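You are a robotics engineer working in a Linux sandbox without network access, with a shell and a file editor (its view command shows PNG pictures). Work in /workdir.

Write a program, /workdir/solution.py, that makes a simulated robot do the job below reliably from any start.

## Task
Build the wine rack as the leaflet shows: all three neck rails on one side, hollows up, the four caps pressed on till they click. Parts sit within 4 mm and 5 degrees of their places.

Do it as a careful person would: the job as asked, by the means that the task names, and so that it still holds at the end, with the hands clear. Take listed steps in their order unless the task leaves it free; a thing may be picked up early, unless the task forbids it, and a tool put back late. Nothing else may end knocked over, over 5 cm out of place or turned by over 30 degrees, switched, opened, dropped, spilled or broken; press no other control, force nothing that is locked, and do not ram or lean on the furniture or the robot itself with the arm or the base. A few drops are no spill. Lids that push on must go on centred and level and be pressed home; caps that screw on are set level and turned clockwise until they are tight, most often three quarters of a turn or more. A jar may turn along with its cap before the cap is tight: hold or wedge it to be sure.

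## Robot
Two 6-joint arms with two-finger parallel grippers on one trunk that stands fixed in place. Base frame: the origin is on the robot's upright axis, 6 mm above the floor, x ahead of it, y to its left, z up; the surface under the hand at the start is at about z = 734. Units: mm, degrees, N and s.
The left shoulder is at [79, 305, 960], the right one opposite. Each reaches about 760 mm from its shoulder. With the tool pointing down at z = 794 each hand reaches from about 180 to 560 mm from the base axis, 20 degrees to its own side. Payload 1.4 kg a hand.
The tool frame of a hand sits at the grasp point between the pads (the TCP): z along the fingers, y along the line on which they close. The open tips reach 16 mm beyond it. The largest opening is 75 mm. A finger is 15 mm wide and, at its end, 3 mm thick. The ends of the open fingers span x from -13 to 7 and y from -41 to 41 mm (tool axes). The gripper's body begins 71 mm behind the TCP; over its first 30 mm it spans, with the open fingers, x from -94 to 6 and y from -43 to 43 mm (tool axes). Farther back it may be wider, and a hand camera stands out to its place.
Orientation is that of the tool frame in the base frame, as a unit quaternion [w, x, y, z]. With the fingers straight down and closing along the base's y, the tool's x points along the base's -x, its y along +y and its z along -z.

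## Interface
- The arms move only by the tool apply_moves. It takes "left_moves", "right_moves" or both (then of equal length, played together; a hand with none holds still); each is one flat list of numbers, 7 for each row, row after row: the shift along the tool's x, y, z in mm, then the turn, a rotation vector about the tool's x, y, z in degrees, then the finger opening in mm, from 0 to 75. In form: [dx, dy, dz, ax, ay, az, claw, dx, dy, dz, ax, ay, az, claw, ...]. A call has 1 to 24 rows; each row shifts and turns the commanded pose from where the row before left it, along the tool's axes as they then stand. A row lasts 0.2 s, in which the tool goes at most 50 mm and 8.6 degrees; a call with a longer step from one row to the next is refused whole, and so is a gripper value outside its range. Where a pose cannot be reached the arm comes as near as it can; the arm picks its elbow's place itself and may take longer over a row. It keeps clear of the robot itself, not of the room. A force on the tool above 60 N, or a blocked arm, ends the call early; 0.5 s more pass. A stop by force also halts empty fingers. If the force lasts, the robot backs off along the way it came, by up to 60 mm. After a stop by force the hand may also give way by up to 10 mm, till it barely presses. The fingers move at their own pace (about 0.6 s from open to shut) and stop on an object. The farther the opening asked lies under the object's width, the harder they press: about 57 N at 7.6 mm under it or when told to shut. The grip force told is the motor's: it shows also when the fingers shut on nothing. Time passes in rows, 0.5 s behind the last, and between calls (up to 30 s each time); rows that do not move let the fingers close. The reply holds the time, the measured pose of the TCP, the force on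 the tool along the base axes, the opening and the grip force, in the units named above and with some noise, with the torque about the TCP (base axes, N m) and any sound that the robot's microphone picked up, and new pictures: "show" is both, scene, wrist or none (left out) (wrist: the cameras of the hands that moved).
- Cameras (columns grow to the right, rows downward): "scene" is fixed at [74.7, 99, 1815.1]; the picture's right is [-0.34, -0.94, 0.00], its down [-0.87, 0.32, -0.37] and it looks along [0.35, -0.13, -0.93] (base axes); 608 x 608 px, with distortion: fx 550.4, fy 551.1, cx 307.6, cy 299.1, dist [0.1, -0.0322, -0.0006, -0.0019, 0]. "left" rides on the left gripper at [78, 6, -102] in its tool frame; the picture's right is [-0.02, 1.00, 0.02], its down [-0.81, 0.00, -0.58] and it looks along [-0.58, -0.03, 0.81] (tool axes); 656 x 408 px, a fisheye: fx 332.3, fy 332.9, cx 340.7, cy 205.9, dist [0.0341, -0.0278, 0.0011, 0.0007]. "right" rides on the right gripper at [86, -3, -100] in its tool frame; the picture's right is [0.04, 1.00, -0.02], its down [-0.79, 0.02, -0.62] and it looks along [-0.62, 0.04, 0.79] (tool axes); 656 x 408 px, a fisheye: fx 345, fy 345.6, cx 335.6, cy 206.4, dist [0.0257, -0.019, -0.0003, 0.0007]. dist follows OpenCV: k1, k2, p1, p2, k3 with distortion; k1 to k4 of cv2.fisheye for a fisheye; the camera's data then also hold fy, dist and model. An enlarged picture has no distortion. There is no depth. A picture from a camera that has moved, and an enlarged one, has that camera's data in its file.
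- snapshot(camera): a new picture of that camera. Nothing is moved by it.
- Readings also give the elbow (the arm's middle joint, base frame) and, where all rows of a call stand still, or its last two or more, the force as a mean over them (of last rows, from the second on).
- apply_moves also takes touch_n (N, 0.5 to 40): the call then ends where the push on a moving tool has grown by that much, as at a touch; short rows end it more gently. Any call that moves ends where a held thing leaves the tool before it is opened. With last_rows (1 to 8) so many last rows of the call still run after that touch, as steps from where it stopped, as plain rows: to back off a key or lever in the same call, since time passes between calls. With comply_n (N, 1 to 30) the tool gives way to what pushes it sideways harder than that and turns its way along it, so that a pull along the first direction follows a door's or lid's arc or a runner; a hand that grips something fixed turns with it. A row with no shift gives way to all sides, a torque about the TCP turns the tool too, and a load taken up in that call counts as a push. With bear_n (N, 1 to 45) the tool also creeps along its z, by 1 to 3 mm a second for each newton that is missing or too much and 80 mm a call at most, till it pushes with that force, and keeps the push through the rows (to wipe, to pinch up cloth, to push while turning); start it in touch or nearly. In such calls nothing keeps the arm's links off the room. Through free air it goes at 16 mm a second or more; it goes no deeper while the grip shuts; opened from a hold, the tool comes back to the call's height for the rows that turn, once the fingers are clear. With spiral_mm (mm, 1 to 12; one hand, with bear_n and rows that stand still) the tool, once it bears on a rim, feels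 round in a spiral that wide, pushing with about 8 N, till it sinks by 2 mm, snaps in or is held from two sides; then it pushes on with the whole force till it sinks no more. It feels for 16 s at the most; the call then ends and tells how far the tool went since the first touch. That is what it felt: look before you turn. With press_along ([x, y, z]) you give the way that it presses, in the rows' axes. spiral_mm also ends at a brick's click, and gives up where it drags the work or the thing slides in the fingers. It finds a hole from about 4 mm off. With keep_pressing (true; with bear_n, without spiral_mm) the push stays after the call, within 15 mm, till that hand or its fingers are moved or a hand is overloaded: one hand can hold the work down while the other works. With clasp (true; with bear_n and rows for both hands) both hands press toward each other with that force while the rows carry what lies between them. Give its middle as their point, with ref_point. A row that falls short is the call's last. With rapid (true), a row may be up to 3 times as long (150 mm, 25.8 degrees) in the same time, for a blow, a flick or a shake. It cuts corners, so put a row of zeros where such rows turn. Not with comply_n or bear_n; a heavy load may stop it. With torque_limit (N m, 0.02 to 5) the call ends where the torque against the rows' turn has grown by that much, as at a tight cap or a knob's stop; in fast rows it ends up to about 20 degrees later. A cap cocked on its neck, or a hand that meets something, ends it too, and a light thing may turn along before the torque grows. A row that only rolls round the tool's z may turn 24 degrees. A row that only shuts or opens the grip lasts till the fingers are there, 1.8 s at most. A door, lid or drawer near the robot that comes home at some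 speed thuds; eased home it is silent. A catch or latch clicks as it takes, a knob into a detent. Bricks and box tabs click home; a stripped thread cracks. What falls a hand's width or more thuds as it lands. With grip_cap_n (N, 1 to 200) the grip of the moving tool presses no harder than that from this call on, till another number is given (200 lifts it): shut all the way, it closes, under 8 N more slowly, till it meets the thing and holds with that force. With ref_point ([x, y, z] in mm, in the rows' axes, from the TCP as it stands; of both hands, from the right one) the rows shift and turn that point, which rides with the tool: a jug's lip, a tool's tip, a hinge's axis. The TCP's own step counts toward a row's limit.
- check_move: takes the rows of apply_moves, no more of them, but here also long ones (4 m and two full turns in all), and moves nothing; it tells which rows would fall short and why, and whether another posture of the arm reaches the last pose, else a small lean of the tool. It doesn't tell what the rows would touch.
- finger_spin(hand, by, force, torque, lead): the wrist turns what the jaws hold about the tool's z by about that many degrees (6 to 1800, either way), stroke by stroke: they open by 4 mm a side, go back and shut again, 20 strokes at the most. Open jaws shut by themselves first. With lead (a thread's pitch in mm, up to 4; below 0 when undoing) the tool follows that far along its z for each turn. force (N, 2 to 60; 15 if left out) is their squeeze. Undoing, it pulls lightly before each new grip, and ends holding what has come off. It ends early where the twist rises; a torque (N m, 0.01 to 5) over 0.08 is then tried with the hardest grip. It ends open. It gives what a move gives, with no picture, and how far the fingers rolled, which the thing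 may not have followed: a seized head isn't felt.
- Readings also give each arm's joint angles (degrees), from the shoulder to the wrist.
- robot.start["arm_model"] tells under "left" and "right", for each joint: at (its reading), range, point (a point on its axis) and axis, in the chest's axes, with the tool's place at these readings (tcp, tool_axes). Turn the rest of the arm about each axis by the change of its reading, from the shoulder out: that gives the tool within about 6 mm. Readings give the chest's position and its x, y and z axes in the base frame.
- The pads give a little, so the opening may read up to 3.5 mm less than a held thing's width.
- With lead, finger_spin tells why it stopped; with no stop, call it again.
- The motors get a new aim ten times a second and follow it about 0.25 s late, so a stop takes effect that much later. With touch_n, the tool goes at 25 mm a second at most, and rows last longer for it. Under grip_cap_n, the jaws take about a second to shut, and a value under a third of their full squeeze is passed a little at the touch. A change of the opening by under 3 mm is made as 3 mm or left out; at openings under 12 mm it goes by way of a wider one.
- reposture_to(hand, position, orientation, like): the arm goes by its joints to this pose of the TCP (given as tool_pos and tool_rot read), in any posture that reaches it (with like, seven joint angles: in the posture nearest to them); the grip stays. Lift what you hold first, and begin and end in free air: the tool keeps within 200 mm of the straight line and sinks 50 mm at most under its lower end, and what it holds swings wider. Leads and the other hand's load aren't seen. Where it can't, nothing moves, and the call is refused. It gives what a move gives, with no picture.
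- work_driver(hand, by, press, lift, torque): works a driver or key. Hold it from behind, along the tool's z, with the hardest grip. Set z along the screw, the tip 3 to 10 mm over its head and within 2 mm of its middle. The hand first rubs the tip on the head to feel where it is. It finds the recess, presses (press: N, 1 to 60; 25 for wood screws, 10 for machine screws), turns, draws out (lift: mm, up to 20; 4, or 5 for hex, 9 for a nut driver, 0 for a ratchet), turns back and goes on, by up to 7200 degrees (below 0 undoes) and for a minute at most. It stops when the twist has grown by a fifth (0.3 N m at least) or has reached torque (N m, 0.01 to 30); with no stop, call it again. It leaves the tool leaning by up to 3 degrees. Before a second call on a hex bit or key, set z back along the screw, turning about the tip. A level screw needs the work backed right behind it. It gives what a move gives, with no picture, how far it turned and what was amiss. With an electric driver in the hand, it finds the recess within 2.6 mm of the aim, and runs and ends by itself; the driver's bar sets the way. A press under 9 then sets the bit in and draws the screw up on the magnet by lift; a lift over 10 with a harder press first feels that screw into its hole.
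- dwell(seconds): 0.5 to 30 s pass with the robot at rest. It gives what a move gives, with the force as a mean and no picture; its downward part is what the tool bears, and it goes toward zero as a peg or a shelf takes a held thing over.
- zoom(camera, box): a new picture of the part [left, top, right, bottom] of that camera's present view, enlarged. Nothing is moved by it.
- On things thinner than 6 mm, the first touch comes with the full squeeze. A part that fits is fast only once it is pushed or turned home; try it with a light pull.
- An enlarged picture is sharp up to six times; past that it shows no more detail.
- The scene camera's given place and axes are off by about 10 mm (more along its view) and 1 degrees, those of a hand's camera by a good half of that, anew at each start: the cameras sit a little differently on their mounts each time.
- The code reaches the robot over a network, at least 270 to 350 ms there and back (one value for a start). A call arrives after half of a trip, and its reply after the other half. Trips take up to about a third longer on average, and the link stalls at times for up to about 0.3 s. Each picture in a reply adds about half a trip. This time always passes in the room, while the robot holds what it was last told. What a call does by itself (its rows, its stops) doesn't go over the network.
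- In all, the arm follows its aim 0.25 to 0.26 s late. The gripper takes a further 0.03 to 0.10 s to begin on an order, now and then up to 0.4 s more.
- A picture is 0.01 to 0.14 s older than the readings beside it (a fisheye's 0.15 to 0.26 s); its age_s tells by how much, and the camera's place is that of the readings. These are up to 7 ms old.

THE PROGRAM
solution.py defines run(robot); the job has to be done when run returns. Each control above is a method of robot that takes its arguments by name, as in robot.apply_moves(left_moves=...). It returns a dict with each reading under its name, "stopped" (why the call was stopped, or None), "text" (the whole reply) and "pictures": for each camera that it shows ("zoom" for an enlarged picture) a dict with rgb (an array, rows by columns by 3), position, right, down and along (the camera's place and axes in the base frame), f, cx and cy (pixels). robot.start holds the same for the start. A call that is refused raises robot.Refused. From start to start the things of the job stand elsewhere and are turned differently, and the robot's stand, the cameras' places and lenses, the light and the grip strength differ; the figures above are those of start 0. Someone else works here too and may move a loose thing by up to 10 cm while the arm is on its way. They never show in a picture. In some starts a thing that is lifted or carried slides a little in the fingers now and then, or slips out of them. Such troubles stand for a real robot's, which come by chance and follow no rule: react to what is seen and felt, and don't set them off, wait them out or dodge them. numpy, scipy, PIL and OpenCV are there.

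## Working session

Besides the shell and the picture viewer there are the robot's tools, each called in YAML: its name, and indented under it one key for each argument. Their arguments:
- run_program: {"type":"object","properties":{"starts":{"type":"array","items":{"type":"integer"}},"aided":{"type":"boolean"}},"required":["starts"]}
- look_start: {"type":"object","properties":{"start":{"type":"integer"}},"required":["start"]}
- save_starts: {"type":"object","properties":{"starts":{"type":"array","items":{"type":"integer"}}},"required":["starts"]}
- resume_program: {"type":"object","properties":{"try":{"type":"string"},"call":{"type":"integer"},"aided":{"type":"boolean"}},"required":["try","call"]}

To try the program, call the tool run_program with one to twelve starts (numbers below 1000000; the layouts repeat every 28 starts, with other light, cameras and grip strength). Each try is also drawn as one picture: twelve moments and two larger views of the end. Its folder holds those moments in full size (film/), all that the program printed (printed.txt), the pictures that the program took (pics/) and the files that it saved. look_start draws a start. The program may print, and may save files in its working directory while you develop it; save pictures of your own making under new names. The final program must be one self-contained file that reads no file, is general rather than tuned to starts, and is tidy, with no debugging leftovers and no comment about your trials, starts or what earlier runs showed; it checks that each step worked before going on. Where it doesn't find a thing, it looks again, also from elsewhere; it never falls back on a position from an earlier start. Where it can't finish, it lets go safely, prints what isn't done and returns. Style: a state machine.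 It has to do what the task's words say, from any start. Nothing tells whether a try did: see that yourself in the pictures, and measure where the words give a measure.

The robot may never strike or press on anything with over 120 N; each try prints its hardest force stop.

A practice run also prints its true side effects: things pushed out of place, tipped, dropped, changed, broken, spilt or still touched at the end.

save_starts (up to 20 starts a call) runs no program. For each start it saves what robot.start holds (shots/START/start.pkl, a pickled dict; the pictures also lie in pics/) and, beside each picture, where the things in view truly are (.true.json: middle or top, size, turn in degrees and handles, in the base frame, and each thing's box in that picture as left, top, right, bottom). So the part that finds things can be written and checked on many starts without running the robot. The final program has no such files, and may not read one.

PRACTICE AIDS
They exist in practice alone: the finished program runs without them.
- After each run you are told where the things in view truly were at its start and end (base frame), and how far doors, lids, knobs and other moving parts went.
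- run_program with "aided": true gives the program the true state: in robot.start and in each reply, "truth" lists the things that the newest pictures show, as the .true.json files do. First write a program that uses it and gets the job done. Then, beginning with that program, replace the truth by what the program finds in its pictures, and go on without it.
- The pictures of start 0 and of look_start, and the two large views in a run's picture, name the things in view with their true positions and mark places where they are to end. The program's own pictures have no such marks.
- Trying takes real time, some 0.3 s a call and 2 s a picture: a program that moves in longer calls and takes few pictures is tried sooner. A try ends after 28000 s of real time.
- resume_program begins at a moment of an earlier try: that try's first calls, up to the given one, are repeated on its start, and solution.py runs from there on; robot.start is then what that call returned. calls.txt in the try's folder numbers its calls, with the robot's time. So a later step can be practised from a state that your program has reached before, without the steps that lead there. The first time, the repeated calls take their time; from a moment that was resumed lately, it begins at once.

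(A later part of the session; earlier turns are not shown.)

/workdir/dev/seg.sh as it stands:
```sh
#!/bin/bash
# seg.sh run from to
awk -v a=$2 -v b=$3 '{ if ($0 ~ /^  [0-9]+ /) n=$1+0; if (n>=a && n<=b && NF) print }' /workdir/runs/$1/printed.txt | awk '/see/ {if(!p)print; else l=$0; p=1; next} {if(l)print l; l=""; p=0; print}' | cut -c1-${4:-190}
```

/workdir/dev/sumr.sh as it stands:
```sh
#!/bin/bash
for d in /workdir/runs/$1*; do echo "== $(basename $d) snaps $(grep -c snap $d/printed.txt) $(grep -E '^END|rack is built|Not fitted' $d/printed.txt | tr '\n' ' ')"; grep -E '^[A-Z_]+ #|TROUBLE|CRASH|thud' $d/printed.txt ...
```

run_program:
  starts: [222,226,230,232,233,234,235,236,237,238]

```text
start 222: the program ran to its end; ended at 2079 s after 782 calls; force stops 0; side effects: none; picture: runs/041_start222/film.png
truly, at the start (base frame, mm): wine rack base middle [427.0, 146.0, 771.0], turned -72.0 degrees; neck rail middle [164.0, 364.0, 749.0], turned -79.0 degrees; bottle rail middle [229.0, 434.0, 749.0], turned 106.0 degrees; rack upright middle [445.0, -96.0, 808.0], turned -95.0 degrees; rack upright middle [473.0, -133.0, 808.0], turned -143.0 degrees; rack upright middle [506.0, -218.0, 808.0], turned 81.0 degrees; rack upright middle [538.0, -244.0, 808.0], turned 39.0 degrees; neck rail middle [332.0, 475.0, 749.0], turned 102.0 degrees; bottle rail middle [388.0, 473.0, 749.0], turned -74.0 degrees; rack upright middle [500.0, -43.0, 808.0], turned 88.0 degrees; rack upright middle [521.0, -85.0, 808.0], turned -42.0 degrees; rack upright middle [546.0, -170.0, 808.0], turned -176.0 degrees; rack upright middle [589.0, -227.0, 808.0], turned -129.0 degrees; neck rail middle [278.0, 457.0, 749.0], turned -74.0 degrees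; bottle rail middle [456.0, 560.0, 749.0], turned -69.0 degrees; side tie middle [256.0, -88.0, 737.0], turned -76.0 degrees
truly, at the end (base frame, mm): wine rack base middle [370.0, 149.0, 771.0], turned -73.0 degrees; neck rail middle [451.0, 175.0, 768.0], turned 107.0 degrees; bottle rail middle [288.0, 124.0, 768.0], turned 107.0 degrees; rack upright middle [416.0, 290.0, 855.0], turned -30.0 degrees; rack upright middle [323.0, 10.0, 855.0], turned -116.0 degrees; rack upright middle [487.0, 61.0, 855.0], turned 153.0 degrees; neck rail middle [452.0, 175.0, 991.0], turned -73.0 degrees; bottle rail middle [288.0, 125.0, 991.0], turned -73.0 degrees; rack upright middle [416.0, 289.0, 966.0], turned 129.0 degrees; rack upright middle [252.0, 239.0, 966.0], turned 3.0 degrees; rack upright middle [323.0, 10.0, 966.0], turned -134.0 degrees; rack upright middle [487.0, 61.0, 966.0], turned -99.0 degrees; neck rail middle [452.0, 175.0, 879.0], turned 107.0 degrees; bottle rail middle [288.0, 125.0, 879.0], turned 107.0 degrees; side tie middle [334.0, 264.0, 1015.0], turned 17.0 degrees; side tie middle [405.0, 35.0, 1015.0], turned -163.0 degrees

start 226: the program ran to its end; ended at 1891 s after 746 calls; force stops 0; side effects: none; picture: runs/041_start226/film.png
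truly, at the start (base frame, mm): wine rack base middle [447.0, 75.0, 784.0], turned 176.0 degrees; neck rail middle [523.0, 392.0, 763.0], turned -101.0 degrees; bottle rail middle [398.0, 377.0, 763.0], turned 73.0 degrees; rack upright middle [387.0, -149.0, 817.0], turned -114.0 degrees; rack upright middle [401.0, -186.0, 817.0], turned -117.0 degrees; rack upright middle [390.0, -233.0, 817.0], turned 42.0 degrees; rack upright middle [348.0, -294.0, 817.0], turned 21.0 degrees; neck rail middle [346.0, 482.0, 763.0], turned 88.0 degrees; bottle rail middle [468.0, 407.0, 763.0], turned -98.0 degrees; rack upright middle [459.0, -148.0, 817.0], turned -19.0 degrees; rack upright middle [429.0, -212.0, 817.0], turned -39.0 degrees; rack upright middle [436.0, -247.0, 817.0], turned 77.0 degrees; rack upright middle [410.0, -299.0, 817.0], turned 140.0 degrees; neck rail middle [579.0, 366.0, 763.0], turned -102.0 degrees; bottle rail middle [612.0, 322.0, 763.0], turned -103.0 degrees; side tie middle [264.0, -216.0, 752.0], turned -99.0 degrees
truly, at the end (base frame, mm): wine rack base middle [372.0, 79.0, 784.0], turned 165.0 degrees; neck rail middle [352.0, 2.0, 781.0], turned 165.0 degrees; bottle rail middle [393.0, 155.0, 883.0], turned -15.0 degrees; rack upright middle [499.0, 127.0, 861.0], turned -73.0 degrees; rack upright middle [286.0, 183.0, 861.0], turned 103.0 degrees; rack upright middle [246.0, 31.0, 861.0], turned 93.0 degrees; neck rail middle [352.0, 3.0, 883.0], turned -15.0 degrees; bottle rail middle [393.0, 155.0, 986.0], turned 165.0 degrees; rack upright middle [458.0, -26.0, 963.0], turned -14.0 degrees; rack upright middle [499.0, 127.0, 963.0], turned -5.0 degrees; rack upright middle [245.0, 31.0, 963.0], turned 142.0 degrees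; rack upright middle [286.0, 183.0, 963.0], turned -158.0 degrees; neck rail middle [352.0, 2.0, 986.0], turned 165.0 degrees; bottle rail middle [393.0, 155.0, 781.0], turned 165.0 degrees; side tie middle [479.0, 50.0, 1008.0], turned -105.0 degrees; side tie middle [266.0, 107.0, 1008.0], turned 75.0 degrees

start 230: the program ran to its end; ended at 1739 s after 694 calls; force stops 0; side effects: none; picture: runs/041_start230/film.png
truly, at the start (base frame, mm): wine rack base middle [470.0, -3.0, 780.0], turned -11.0 degrees; neck rail middle [570.0, 337.0, 761.0], turned -89.0 degrees; bottle rail middle [301.0, 263.0, 761.0], turned 87.0 degrees; rack upright middle [490.0, -220.0, 811.0], turned 133.0 degrees; rack upright middle [491.0, -267.0, 811.0], turned 29.0 degrees; rack upright middle [528.0, -345.0, 811.0], turned -147.0 degrees; rack upright middle [553.0, -364.0, 811.0], turned 168.0 degrees; neck rail middle [413.0, 353.0, 761.0], turned -89.0 degrees; bottle rail middle [356.0, 315.0, 761.0], turned 85.0 degrees; rack upright middle [541.0, -217.0, 811.0], turned 27.0 degrees; rack upright middle [551.0, -276.0, 811.0], turned 105.0 degrees; rack upright middle [561.0, -320.0, 811.0], turned 25.0 degrees; rack upright middle [606.0, -332.0, 811.0], turned -167.0 degrees; neck rail middle [626.0, 315.0, 761.0], turned 87.0 degrees; bottle rail middle [499.0, 330.0, 761.0], turned -97.0 degrees; side tie middle [276.0, -207.0, 750.0], turned -100.0 degrees
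truly, at the end (base frame, mm): wine rack base middle [391.0, 1.0, 780.0], turned -34.0 degrees; neck rail middle [433.0, 62.0, 873.0], turned 146.0 degrees; bottle rail middle [350.0, -60.0, 777.0], turned 146.0 degrees; rack upright middle [435.0, -119.0, 852.0], turned 139.0 degrees; rack upright middle [264.0, -2.0, 852.0], turned 74.0 degrees; rack upright middle [347.0, 120.0, 852.0], turned -137.0 degrees; neck rail middle [433.0, 62.0, 969.0], turned 146.0 degrees; bottle rail middle [350.0, -60.0, 873.0], turned -34.0 degrees; rack upright middle [518.0, 4.0, 948.0], turned 44.0 degrees; rack upright middle [436.0, -119.0, 948.0], turned 120.0 degrees; rack upright middle [264.0, -2.0, 948.0], turned 79.0 degrees; rack upright middle [347.0, 120.0, 948.0], turned -113.0 degrees; neck rail middle [433.0, 62.0, 777.0], turned 146.0 degrees; bottle rail middle [350.0, -60.0, 969.0], turned 146.0 degrees; side tie middle [306.0, 59.0, 991.0], turned -124.0 degrees; side tie middle [477.0, -58.0, 991.0], turned 56.0 degrees

start 232: the program ran to its end; ended at 2148 s after 860 calls; force stops 0; side effects: none; picture: runs/041_start232/film.png
truly, at the start (base frame, mm): wine rack base middle [465.0, 35.0, 778.0], turned 72.0 degrees; neck rail middle [398.0, 382.0, 756.0], turned 70.0 degrees; bottle rail middle [573.0, 328.0, 756.0], turned -103.0 degrees; rack upright middle [430.0, -175.0, 813.0], turned 135.0 degrees; rack upright middle [408.0, -243.0, 813.0], turned 124.0 degrees; rack upright middle [398.0, -283.0, 813.0], turned 6.0 degrees; rack upright middle [420.0, -353.0, 813.0], turned 110.0 degrees; neck rail middle [705.0, 360.0, 756.0], turned -105.0 degrees; bottle rail middle [625.0, 302.0, 756.0], turned -110.0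 degrees; rack upright middle [478.0, -184.0, 813.0], turned -93.0 degrees; rack upright middle [475.0, -222.0, 813.0], turned -139.0 degrees; rack upright middle [465.0, -290.0, 813.0], turned -110.0 degrees; rack upright middle [449.0, -375.0, 813.0], turned -81.0 degrees; neck rail middle [437.0, 358.0, 756.0], turned 70.0 degrees; bottle rail middle [498.0, 349.0, 756.0], turned 72.0 degrees; side tie middle [283.0, -165.0, 744.0], turned -93.0 degrees
truly, at the end (base frame, mm): wine rack base middle [404.0, 41.0, 778.0], turned 108.0 degrees; neck rail middle [484.0, 66.0, 883.0], turned -72.0 degrees; bottle rail middle [325.0, 15.0, 992.0], turned 108.0 degrees; rack upright middle [520.0, -45.0, 859.0], turned 135.0 degrees; rack upright middle [361.0, -96.0, 859.0], turned 134.0 degrees; rack upright middle [448.0, 178.0, 859.0], turned 56.0 degrees; rack upright middle [289.0, 127.0, 859.0], turned -151.0 degrees; neck rail middle [484.0, 66.0, 992.0], turned 108.0 degrees; bottle rail middle [325.0, 16.0, 883.0], turned 108.0 degrees; rack upright middle [289.0, 126.0, 968.0], turned -35.0 degrees; rack upright middle [448.0, 178.0, 968.0], turned -114.0 degrees; rack upright middle [519.0, -45.0, 968.0], turned -79.0 degrees; rack upright middle [360.0, -96.0, 968.0], turned -28.0 degrees; neck rail middle [484.0, 67.0, 775.0], turned -72.0 degrees; bottle rail middle [325.0, 16.0, 775.0], turned -72.0 degrees; side tie middle [369.0, 152.0, 1016.0], turned 18.0 degrees

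start 233: the program ran to its end; ended at 1867 s after 741 calls; force stops 0; side effects: none; picture: runs/041_start233/film.png
truly, at the start (base frame, mm): wine rack base middle [427.0, 83.0, 779.0], turned -23.0 degrees; neck rail middle [373.0, 376.0, 757.0], turned -93.0 degrees; bottle rail middle [519.0, 365.0, 757.0], turned -105.0 degrees; rack upright middle [440.0, -146.0, 813.0], turned 118.0 degrees; rack upright middle [410.0, -204.0, 813.0], turned 142.0 degrees; rack upright middle [407.0, -303.0, 813.0], turned -157.0 degrees; rack upright middle [409.0, -340.0, 813.0], turned -117.0 degrees; neck rail middle [424.0, 376.0, 757.0], turned -97.0 degrees; bottle rail middle [586.0, 345.0, 757.0], turned -105.0 degrees; rack upright middle [480.0, -179.0, 813.0], turned 111.0 degrees; rack upright middle [485.0, -224.0, 813.0], turned -157.0 degrees; rack upright middle [468.0, -273.0, 813.0], turned 114.0 degrees; rack upright middle [453.0, -348.0, 813.0], turned -65.0 degrees; neck rail middle [469.0, 376.0, 757.0], turned -99.0 degrees; bottle rail middle [655.0, 314.0, 757.0], turned -98.0 degrees; side tie middle [562.0, -328.0, 746.0], turned -95.0 degrees
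truly, at the end (base frame, mm): wine rack base middle [373.0, 37.0, 779.0], turned -66.0 degrees; neck rail middle [448.0, 71.0, 988.0], turned 114.0 degrees; bottle rail middle [299.0, 4.0, 882.0], turned 114.0 degrees; rack upright middle [495.0, -34.0, 858.0], turned 140.0 degrees; rack upright middle [401.0, 175.0, 858.0], turned -174.0 degrees; neck rail middle [448.0, 71.0, 882.0], turned 114.0 degrees; bottle rail middle [298.0, 4.0, 988.0], turned 114.0 degrees; rack upright middle [401.0, 175.0, 964.0], turned 155.0 degrees; rack upright middle [494.0, -34.0, 964.0], turned -123.0 degrees; neck rail middle [448.0, 70.0, 775.0], turned 114.0 degrees; bottle rail middle [299.0, 4.0, 775.0], turned 114.0 degrees; side tie middle [419.0, -67.0, 1011.0], turned -156.0 degrees; side tie middle [326.0, 142.0, 1011.0], turned -156.0 degrees; end cap middle [401.0, 175.0, 1029.0], turned -149.0 degrees; end cap middle [345.0, -101.0, 1029.0], turned -114.0 degrees; end cap middle [252.0, 108.0, 1029.0], turned 57.0 degrees

start 234: the program ran to its end; ended at 1967 s after 757 calls; force stops 0; side effects: none; picture: runs/041_start234/film.png
truly, at the start (base frame, mm): wine rack base middle [387.0, 30.0, 771.0], turned -106.0 degrees; neck rail middle [317.0, 394.0, 750.0], turned -113.0 degrees; bottle rail middle [361.0, 365.0, 750.0], turned -110.0 degrees; rack upright middle [351.0, -198.0, 805.0], turned 100.0 degrees; rack upright middle [333.0, -254.0, 805.0], turned 100.0 degrees; rack upright middle [336.0, -292.0, 805.0], turned 58.0 degrees; rack upright middle [343.0, -347.0, 805.0], turned -56.0 degrees; neck rail middle [461.0, 343.0, 750.0], turned -110.0 degrees; bottle rail middle [528.0, 291.0, 750.0], turned -105.0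 degrees; rack upright middle [398.0, -182.0, 805.0], turned -170.0 degrees; rack upright middle [388.0, -229.0, 805.0], turned 107.0 degrees; rack upright middle [384.0, -290.0, 805.0], turned 70.0 degrees; rack upright middle [401.0, -346.0, 805.0], turned -80.0 degrees; neck rail middle [406.0, 341.0, 750.0], turned -107.0 degrees; bottle rail middle [583.0, 283.0, 750.0], turned -103.0 degrees; side tie middle [218.0, 63.0, 739.0], turned -102.0 degrees
truly, at the end (base frame, mm): wine rack base middle [388.0, 30.0, 771.0], turned -106.0 degrees; neck rail middle [465.0, 8.0, 768.0], turned 74.0 degrees; bottle rail middle [311.0, 52.0, 768.0], turned 74.0 degrees; rack upright middle [341.0, 161.0, 849.0], turned 131.0 degrees; rack upright middle [280.0, -56.0, 849.0], turned 139.0 degrees; rack upright middle [497.0, 116.0, 849.0], turned 74.0 degrees; rack upright middle [435.0, -100.0, 849.0], turned -26.0 degrees; neck rail middle [466.0, 8.0, 872.0], turned -106.0 degrees; bottle rail middle [311.0, 53.0, 872.0], turned 74.0 degrees; rack upright middle [435.0, -100.0, 954.0], turned -146.0 degrees; rack upright middle [341.0, 160.0, 954.0], turned 155.0 degrees; rack upright middle [280.0, -56.0, 954.0], turned 110.0 degrees; rack upright middle [496.0, 116.0, 954.0], turned -27.0 degrees; neck rail middle [466.0, 8.0, 977.0], turned -106.0 degrees; bottle rail middle [311.0, 52.0, 977.0], turned -106.0 degrees; side tie middle [419.0, 138.0, 1000.0], turned -16.0 degrees

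start 235: the program ran to its end; ended at 1680 s after 678 calls; force stops 0; side effects: none; picture: runs/041_start235/film.png
truly, at the start (base frame, mm): wine rack base middle [433.0, 196.0, 786.0], turned -158.0 degrees; neck rail middle [200.0, 490.0, 766.0], turned -84.0 degrees; bottle rail middle [420.0, 474.0, 766.0], turned -99.0 degrees; rack upright middle [556.0, -13.0, 819.0], turned 46.0 degrees; rack upright middle [533.0, -83.0, 819.0], turned 150.0 degrees; rack upright middle [507.0, -137.0, 819.0], turned -148.0 degrees; rack upright middle [507.0, -182.0, 819.0], turned -109.0 degrees; neck rail middle [539.0, 533.0, 766.0], turned 90.0 degrees; bottle rail middle [259.0, 453.0, 766.0], turned -81.0 degrees; rack upright middle [606.0, -52.0, 819.0], turned 143.0 degrees; rack upright middle [581.0, -101.0, 819.0], turned 29.0 degrees; rack upright middle [554.0, -141.0, 819.0], turned 154.0 degrees; rack upright middle [550.0, -178.0, 819.0], turned -98.0 degrees; neck rail middle [358.0, 501.0, 766.0], turned -88.0 degrees; bottle rail middle [490.0, 484.0, 766.0], turned 88.0 degrees; side tie middle [291.0, -89.0, 755.0], turned -83.0 degrees
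truly, at the end (base frame, mm): wine rack base middle [408.0, 161.0, 786.0], turned -152.0 degrees; neck rail middle [445.0, 93.0, 784.0], turned -152.0 degrees; bottle rail middle [371.0, 230.0, 985.0], turned -152.0 degrees; rack upright middle [540.0, 144.0, 862.0], turned 65.0 degrees; rack upright middle [467.0, 281.0, 862.0], turned 169.0 degrees; rack upright middle [349.0, 42.0, 862.0], turned -79.0 degrees; neck rail middle [445.0, 93.0, 885.0], turned 28.0 degrees; bottle rail middle [372.0, 230.0, 784.0], turned -152.0 degrees; rack upright middle [467.0, 282.0, 963.0], turned 167.0 degrees; rack upright middle [540.0, 144.0, 963.0], turned -158.0 degrees; neck rail middle [444.0, 93.0, 985.0], turned -152.0 degrees; bottle rail middle [371.0, 230.0, 885.0], turned 28.0 degrees; side tie middle [504.0, 213.0, 1008.0], turned -62.0 degrees; side tie middle [312.0, 111.0, 1008.0], turned -62.0 degrees; end cap middle [467.0, 282.0, 1025.0], turned 10.0 degrees; end cap middle [540.0, 144.0, 1025.0], turned -127.0 degrees

start 236: the program ran to its end; ended at 1903 s after 760 calls; force stops 0; side effects: none; picture: runs/041_start236/film.png
truly, at the start (base frame, mm): wine rack base middle [431.0, 64.0, 770.0], turned -8.0 degrees; neck rail middle [538.0, 400.0, 750.0], turned 99.0 degrees; bottle rail middle [257.0, 346.0, 750.0], turned 84.0 degrees; rack upright middle [467.0, -130.0, 803.0], turned -130.0 degrees; rack upright middle [481.0, -168.0, 803.0], turned -31.0 degrees; rack upright middle [509.0, -224.0, 803.0], turned 141.0 degrees; rack upright middle [512.0, -282.0, 803.0], turned -177.0 degrees; neck rail middle [337.0, 364.0, 750.0], turned -82.0 degrees; bottle rail middle [434.0, 406.0, 750.0], turned 100.0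 degrees; rack upright middle [510.0, -123.0, 803.0], turned -69.0 degrees; rack upright middle [542.0, -168.0, 803.0], turned 158.0 degrees; rack upright middle [550.0, -241.0, 803.0], turned -91.0 degrees; rack upright middle [557.0, -287.0, 803.0], turned -172.0 degrees; neck rail middle [489.0, 385.0, 750.0], turned 105.0 degrees; bottle rail middle [389.0, 370.0, 750.0], turned 106.0 degrees; side tie middle [361.0, -236.0, 739.0], turned -84.0 degrees
truly, at the end (base frame, mm): wine rack base middle [369.0, 59.0, 770.0], turned -42.0 degrees; neck rail middle [421.0, 116.0, 968.0], turned -42.0 degrees; bottle rail middle [318.0, 1.0, 767.0], turned -42.0 degrees; rack upright middle [399.0, -71.0, 845.0], turned -107.0 degrees; rack upright middle [502.0, 44.0, 845.0], turned -10.0 degrees; rack upright middle [340.0, 188.0, 845.0], turned -160.0 degrees; rack upright middle [237.0, 73.0, 845.0], turned -108.0 degrees; neck rail middle [421.0, 117.0, 767.0], turned 138.0 degrees; bottle rail middle [318.0, 1.0, 968.0], turned -41.0 degrees; rack upright middle [502.0, 44.0, 946.0], turned -165.0 degrees; rack upright middle [399.0, -71.0, 946.0], turned -66.0 degrees; rack upright middle [340.0, 188.0, 946.0], turned -119.0 degrees; neck rail middle [421.0, 116.0, 867.0], turned 138.0 degrees; bottle rail middle [318.0, 1.0, 867.0], turned 139.0 degrees; side tie middle [289.0, 130.0, 990.0], turned -132.0 degrees; side tie middle [450.0, -14.0, 990.0], turned 48.0 degrees

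start 237: the program ran to its end; ended at 2191 s after 842 calls; force stops 0; side effects: none; picture: runs/041_start237/film.png
truly, at the start (base frame, mm): wine rack base middle [514.0, 47.0, 772.0], turned -104.0 degrees; neck rail middle [651.0, 327.0, 752.0], turned -104.0 degrees; bottle rail middle [589.0, 317.0, 752.0], turned -98.0 degrees; rack upright middle [427.0, -164.0, 803.0], turned 45.0 degrees; rack upright middle [455.0, -207.0, 803.0], turned 81.0 degrees; rack upright middle [446.0, -256.0, 803.0], turned -107.0 degrees; rack upright middle [461.0, -335.0, 803.0], turned 1.0 degrees; neck rail middle [477.0, 388.0, 752.0], turned -97.0 degrees; bottle rail middle [430.0, 334.0, 752.0], turned -93.0 degrees; rack upright middle [488.0, -183.0, 803.0], turned -94.0 degrees; rack upright middle [525.0, -208.0, 803.0], turned 57.0 degrees; rack upright middle [490.0, -265.0, 803.0], turned -130.0 degrees; rack upright middle [508.0, -319.0, 803.0], turned -51.0 degrees; neck rail middle [520.0, 344.0, 752.0], turned -102.0 degrees; bottle rail middle [690.0, 292.0, 752.0], turned -103.0 degrees; side tie middle [298.0, -320.0, 742.0], turned -99.0 degrees
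truly, at the end (base frame, mm): wine rack base middle [377.0, 40.0, 772.0], turned -100.0 degrees; neck rail middle [451.0, 26.0, 963.0], turned 79.0 degrees; bottle rail middle [304.0, 53.0, 769.0], turned -100.0 degrees; rack upright middle [432.0, -76.0, 845.0], turned 37.0 degrees; rack upright middle [469.0, 129.0, 845.0], turned 113.0 degrees; rack upright middle [323.0, 156.0, 844.0], turned -44.0 degrees; rack upright middle [285.0, -49.0, 844.0], turned 23.0 degrees; neck rail middle [451.0, 26.0, 866.0], turned 79.0 degrees; bottle rail middle [304.0, 54.0, 866.0], turned 80.0 degrees; rack upright middle [470.0, 129.0, 941.0], turned -66.0 degrees; rack upright middle [323.0, 156.0, 941.0], turned 100.0 degrees; rack upright middle [432.0, -76.0, 941.0], turned -103.0 degrees; rack upright middle [285.0, -49.0, 941.0], turned -16.0 degrees; neck rail middle [451.0, 26.0, 769.0], turned 80.0 degrees; bottle rail middle [304.0, 53.0, 963.0], turned 79.0 degrees; side tie middle [396.0, 142.0, 984.0], turned -11.0 degrees

start 238: the program ran to its end; ended at 2018 s after 783 calls; force stops 0; side effects: none; picture: runs/041_start238/film.png
truly, at the start (base frame, mm): wine rack base middle [398.0, 307.0, 780.0], turned -94.0 degrees; neck rail middle [453.0, 629.0, 759.0], turned 91.0 degrees; bottle rail middle [281.0, 615.0, 759.0], turned -80.0 degrees; rack upright middle [419.0, 9.0, 813.0], turned 26.0 degrees; rack upright middle [453.0, -29.0, 813.0], turned -10.0 degrees; rack upright middle [468.0, -68.0, 813.0], turned 67.0 degrees; rack upright middle [480.0, -123.0, 813.0], turned 176.0 degrees; neck rail middle [210.0, 605.0, 759.0], turned -83.0 degrees; bottle rail middle [408.0, 592.0, 759.0], turned -89.0 degrees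; rack upright middle [473.0, 61.0, 813.0], turned -26.0 degrees; rack upright middle [499.0, -15.0, 813.0], turned 159.0 degrees; rack upright middle [522.0, -44.0, 813.0], turned -116.0 degrees; rack upright middle [567.0, -96.0, 813.0], turned 166.0 degrees; neck rail middle [346.0, 605.0, 759.0], turned -83.0 degrees; bottle rail middle [155.0, 552.0, 759.0], turned -88.0 degrees; side tie middle [223.0, 47.0, 748.0], turned -81.0 degrees
truly, at the end (base frame, mm): wine rack base middle [343.0, 198.0, 780.0], turned -72.0 degrees; neck rail middle [419.0, 223.0, 982.0], turned -72.0 degrees; bottle rail middle [268.0, 173.0, 982.0], turned 108.0 degrees; rack upright middle [234.0, 279.0, 857.0], turned 19.0 degrees; rack upright middle [384.0, 328.0, 857.0], turned 42.0 degrees; rack upright middle [453.0, 118.0, 857.0], turned 88.0 degrees; rack upright middle [303.0, 68.0, 857.0], turned -166.0 degrees; neck rail middle [419.0, 223.0, 880.0], turned 108.0 degrees; bottle rail middle [268.0, 174.0, 880.0], turned 108.0 degrees; rack upright middle [453.0, 118.0, 960.0], turned -15.0 degrees; rack upright middle [384.0, 328.0, 960.0], turned -153.0 degrees; rack upright middle [234.0, 278.0, 960.0], turned -91.0 degrees; rack upright middle [303.0, 68.0, 960.0], turned -165.0 degrees; neck rail middle [419.0, 223.0, 777.0], turned 108.0 degrees; bottle rail middle [268.0, 173.0, 777.0], turned 108.0 degrees; side tie middle [378.0, 93.0, 1005.0], turned -162.0 degrees
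```

```bash
cd /workdir; bash dev/sumr.sh 041 150 6
```

```text
== 041_start222 snaps 4 The rack is built. END t2977 cpu222 
CARRY #152 done 0 t649 
TROUBLE stopped in row 6 (left hand): the held thing left the tool; the commanded pose is now the measured one ['carry', 'travel', 'follow', 'send']
CHOOSE #156 done 0 t655 
SEARCH #156 done 0 t655 
== 041_start226 snaps 4 The rack is built. END t2826 cpu164 
== 041_start230 snaps 4 The rack is built. END t2698 cpu165 
== 041_start232 snaps 4 The rack is built. END t3113 cpu227 
INSERT #257 done 1 t971 
TROUBLE the bottle rail does not go on ['insert']
INSERT #271 done 1 t1003 
TROUBLE the bottle rail does not go on ['insert']
== 041_start233 snaps 4 The rack is built. END t2845 cpu190 
CHOOSE #94 done 0 t540 
SEARCH #94 done 0 t540 
== 041_start234 snaps 4 The rack is built. END t2985 cpu244 
CHOOSE #99 done 0 t551 
SEARCH #99 done 0 t551 
== 041_start235 snaps 4 The rack is built. END t2501 cpu185 
== 041_start236 snaps 4 The rack is built. END t2833 cpu193 
CHOOSE #74 done 0 t488 
SEARCH #74 done 0 t488 
CARRY #473 done 12 t1590 
TROUBLE stopped in row 9 (left hand): the held thing left the tool; the commanded pose is now the measured one ['carry', 'travel', 'follow', 'send']
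CHOOSE #477 done 12 t1596 
SEARCH #477 done 12 t1596 
== 041_start237 snaps 4 The rack is built. END t3122 cpu346 
CHOOSE #104 done 0 t564 
SEARCH #104 done 0 t564 
REACH #627 done 15 t2051 left side tie cost 2 tilt 25 lean 0 at [5.7 -0.0 19.5] from [274.0 -217.6 738.0] to seat [397.5 142.3 980.3]
TROUBLE there is no clear way for the arm ['reach', 'reach_for', 'travel', 'way']
REACH #632 done 15 t2083 left side tie cost 3 tilt 20 lean 0 at [5.0 -0.0 19.6] from [274.0 -217.6 738.0] to seat [397.5 142.3 980.3]
TROUBLE there is no clear way for the arm ['reach', 'reach_for', 'travel', 'way']
== 041_start238 snaps 4 The rack is built. END t2956 cpu246 
GRASP #73 done 0 t459 
TROUBLE the fingers missed the cap ['grasp']
CHOOSE #84 done 0 t472 
SEARCH #84 done 0 t472 
```

```bash
cd /workdir; cd dev; bash seg.sh 041_start232 245 290 200 | head -70
```

```text
  245 l3 gap39.5 F[-4.5 -0.5 1.0] grip[0.7 -0.1 -34.9 -0.3 -0.0 0.1] 
  246 l5 gap39.5 F[-2.2 -0.5 1.7] grip[-0.7 -0.3 -5.0 0.1 -0.2 -0.0] 
  247 l3 gap39.5 F[-1.0 -0.3 1.7] grip[-0.5 -0.4 -0.9 0.2 -0.3 -0.0] 
  248 l3 gap39.5 F[-4.9 -1.3 1.0] grip[-1.1 -0.1 1.3 0.1 0.2 -0.0] 
  249 l3 gap39.5 F[3.5 0.4 -0.8] grip[0.1 -0.3 1.6 -0.2 0.0 0.1] 
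  250 l3 gap39.5 F[-0.9 -0.0 -0.6] grip[0.9 -0.5 1.5 -0.3 0.1 0.1] 
  251 l3 gap39.5 F[4.9 1.2 -0.9] grip[0.7 1.0 0.3 0.0 -0.1 -0.3] 
  252 l4 gap22.4 F[-2.3 -0.5 -0.1] grip[0.1 0.2 -0.9 0.0 -0.1 -0.3] 
  253 l4 gap22.4 F[0.2 -0.2 -3.1] goal[-265.7 267.3 -10.5 -0.1 0.1 144.6] 
  254 l2 gap22.4 F[0.7 0.2 -2.8] goal[-265.7 267.3 -10.5 -0.1 0.1 144.6] 
    see base(0,0.80)[0.2 -0.5 0.8 0.1 0.0 0.1] bottle rail(460,0.64)[0.7 -0.0 -0.1 -0.1 -0.2 -0.2] low: s1.0454
    see base(0,0.80)[0.3 -0.4 0.7 0.0 0.0 0.1] bottle rail(458,0.84)[1.0 -0.0 15.5 0.0 -0.3 -0.2] low: s1.0454
CARRY #254 done 1 t956 
  255 l19 gap22.4 F[7.8 -2.9 1.6] goal[-56.9 229.5 196.4 15.9 -24.5 31.4] 
  256 l18 gap22.4 F[-0.9 1.1 -0.6] goal[-0.6 -1.3 70.8 0.0 -0.1 -0.1] 
  257 l2 gap22.4 F[-0.8 0.8 -1.1] goal[-0.6 -1.3 70.8 0.0 -0.1 -0.1] 
    see base(695,0.97)[0.8 -1.3 0.1 -0.0 -0.1 -0.1] bottle rail(451,0.86)[-0.3 0.0 0.4 0.0 0.0 0.0] low: s1.0454
INSERT #257 done 1 t971 
  258 l3 gap22.4 F[-3.0 2.9 -1.0] goal[-0.2 0.5 68.0 0.1 0.0 0.2] 
  259 l3 gap22.4 F[-2.4 1.8 0.3] goal[0.4 0.8 63.0 0.1 0.0 0.2] 
  260 l2 gap22.4 F[-1.9 1.7 -0.8] goal[0.3 0.8 63.0 0.1 0.0 0.2] 
    see base(716,0.95)[0.4 -1.0 -0.1 -0.0 -0.0 0.1] bottle rail(451,0.82)[-0.1 0.0 0.1 0.1 0.0 0.0] low: s1.0453
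    see base(716,0.95)[0.4 -1.1 -0.1 -0.0 -0.0 0.1] bottle rail(431,0.96)[1.6 -0.3 14.9 -0.2 -0.9 0.2] low: s1.0453
  261 l3 gap22.4 F[-0.1 -0.6 -0.9] goal[-0.4 0.5 61.5 0.1 0.0 -0.0] 
  262 l3 gap22.4 F[1.8 -2.6 -1.7] goal[-0.2 0.1 61.8 0.1 0.0 -0.0] 
  263 l5 gap22.4 F[4.8 -6.1 5.9] goal[0.5 0.4 58.4 0.3 -0.7 -0.0] 
  264 l6 gap22.4 F[2.3 -5.1 21.1] goal[-0.7 0.3 55.8 0.5 -0.4 0.0] 
  265 l4 gap22.4 F[-0.3 -0.8 5.7] goal[0.6 1.0 57.9 0.7 -0.9 -0.2] 
TROUBLE the bottle rail does not go on ['insert']
Trouble: the bottle rail does not go on.
RECOVER #265 done 1 t990 
  266 l3 gap22.4 F[3.6 -5.0 3.8] goal[0.5 1.0 58.4 0.9 -1.1 -0.2] 
  267 r3 gap43.0 F[0.8 -1.4 1.3] 
  268 l6 gap22.4 F[-1.0 0.9 -2.8] goal[-0.3 0.9 67.7 0.6 -1.1 -0.2] 
  269 l2 gap22.4 F[-0.8 0.7 -2.4] goal[-0.4 1.1 67.7 0.6 -1.1 -0.1] 
    see base(695,0.96)[-0.1 -0.0 0.1 -0.0 0.0 -0.0] bottle rail(434,0.97)[0.3 -0.1 -0.1 -0.0 -0.0 0.0] low: s1.0453
CARRY #269 done 1 t998 
  270 l6 gap22.4 F[-0.0 0.1 -1.4] goal[-1.9 0.3 69.1 0.3 -0.1 -0.0] 
  271 l2 gap22.4 F[1.1 -1.5 -1.3] goal[-1.9 0.3 69.1 0.3 -0.1 -0.0] 
    see base(707,0.95)[0.5 0.8 -0.1 -0.0 -0.0 0.0] bottle rail(441,0.97)[0.1 -0.2 -0.1 -0.3 0.1 0.0] low: s1.0453
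INSERT #271 done 1 t1003 
  272 l3 gap22.4 F[-0.6 0.9 0.7] goal[0.5 0.6 64.8 0.1 -0.1 -0.1] 
  273 l2 gap22.4 F[0.2 0.3 0.1] goal[0.5 0.6 64.8 0.1 -0.1 -0.1] 
    see base(712,0.95)[-0.7 0.5 -0.1 -0.0 -0.0 -0.2] bottle rail(440,0.98)[0.1 0.0 -0.1 0.1 -0.1 0.0] low: s1.0453
  274 l3 gap22.4 F[3.0 -3.0 0.6] goal[-2.6 0.1 62.6 0.0 0.0 0.1] 
  275 l5 gap22.4 F[-0.5 1.7 5.9] goal[-2.7 -0.2 58.6 0.1 -0.3 0.1] 
  276 l6 gap22.4 F[1.3 -2.4 23.2] goal[-5.0 0.3 55.6 0.3 0.1 0.4] 
  277 l5 gap22.4 F[-0.1 -0.3 7.9] goal[-3.4 0.9 58.2 0.7 -0.3 0.3] 
TROUBLE the bottle rail does not go on ['insert']
Trouble: the bottle rail does not go on.
RECOVER #277 done 1 t1017 
  278 l3 gap22.4 F[-1.4 0.6 1.7] goal[-3.7 1.4 58.9 0.8 -0.4 0.3] 
  279 r3 gap43.0 F[1.5 -1.6 1.4] 
  280 l6 gap22.4 F[-0.1 -0.4 -3.2] goal[-4.6 0.6 67.4 0.7 -0.3 0.3] 
  281 l4 gap22.4 F[0.3 -1.2 -2.3] goal[-4.0 1.5 72.1 0.7 -0.3 0.3] 
  282 l2 gap22.4 F[2.0 -2.8 -1.2] goal[-4.1 1.5 72.0 0.7 -0.3 0.3] 
    see base(692,0.96)[0.6 -1.1 0.0 -0.0 -0.0 0.2] bottle rail(441,0.98)[0.0 -0.0 -0.1 -0.1 -0.4 0.0] low: s1.0453
CARRY #282 done 1 t1026 
  283 l6 gap22.4 F[-4.0 4.2 -1.6] goal[0.3 0.5 70.0 0.2 -0.4 0.0] 
  284 l2 gap22.4 F[-2.7 2.9 -1.3] goal[0.2 0.6 70.0 0.2 -0.4 0.0] 
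    see base(698,0.95)[0.0 0.6 -0.1 0.0 -0.0 -0.1] bottle rail(441,0.98)[0.2 0.0 -0.0 0.1 -0.3 0.0] low: s1.0452
INSERT #284 done 1 t1030 
  285 l3 gap22.4 F[-3.6 4.7 -1.1] goal[-0.0 0.7 68.0 -0.1 0.1 -0.0] 
  286 l3 gap22.4 F[-1.1 1.7 -0.3] goal[-0.1 -0.5 64.3 0.0 0.2 -0.2] 
  287 l2 gap22.4 F[0.9 -0.4 -1.8] goal[-0.2 -0.5 63.2 -0.0 0.3 -0.2] 
    see base(725,0.97)[-1.0 0.9 0.1 0.0 -0.0 -0.2] bottle rail(433,0.98)[0.1 0.0 -0.0 0.0 -0.2 0.0] low: s1.0452
  288 l3 gap22.4 F[-2.6 3.8 -0.8] goal[1.2 0.0 62.9 0.2 -0.0 0.0] 
  289 l6 gap22.4 F[-1.0 1.0 0.8] goal[2.6 -0.6 54.7 -0.0 -0.1 0.2] 
  290 l6 gap22.4 F[-0.3 0.1 0.7] goal[2.3 -1.1 43.5 -0.0 -0.1 0.4] 
```

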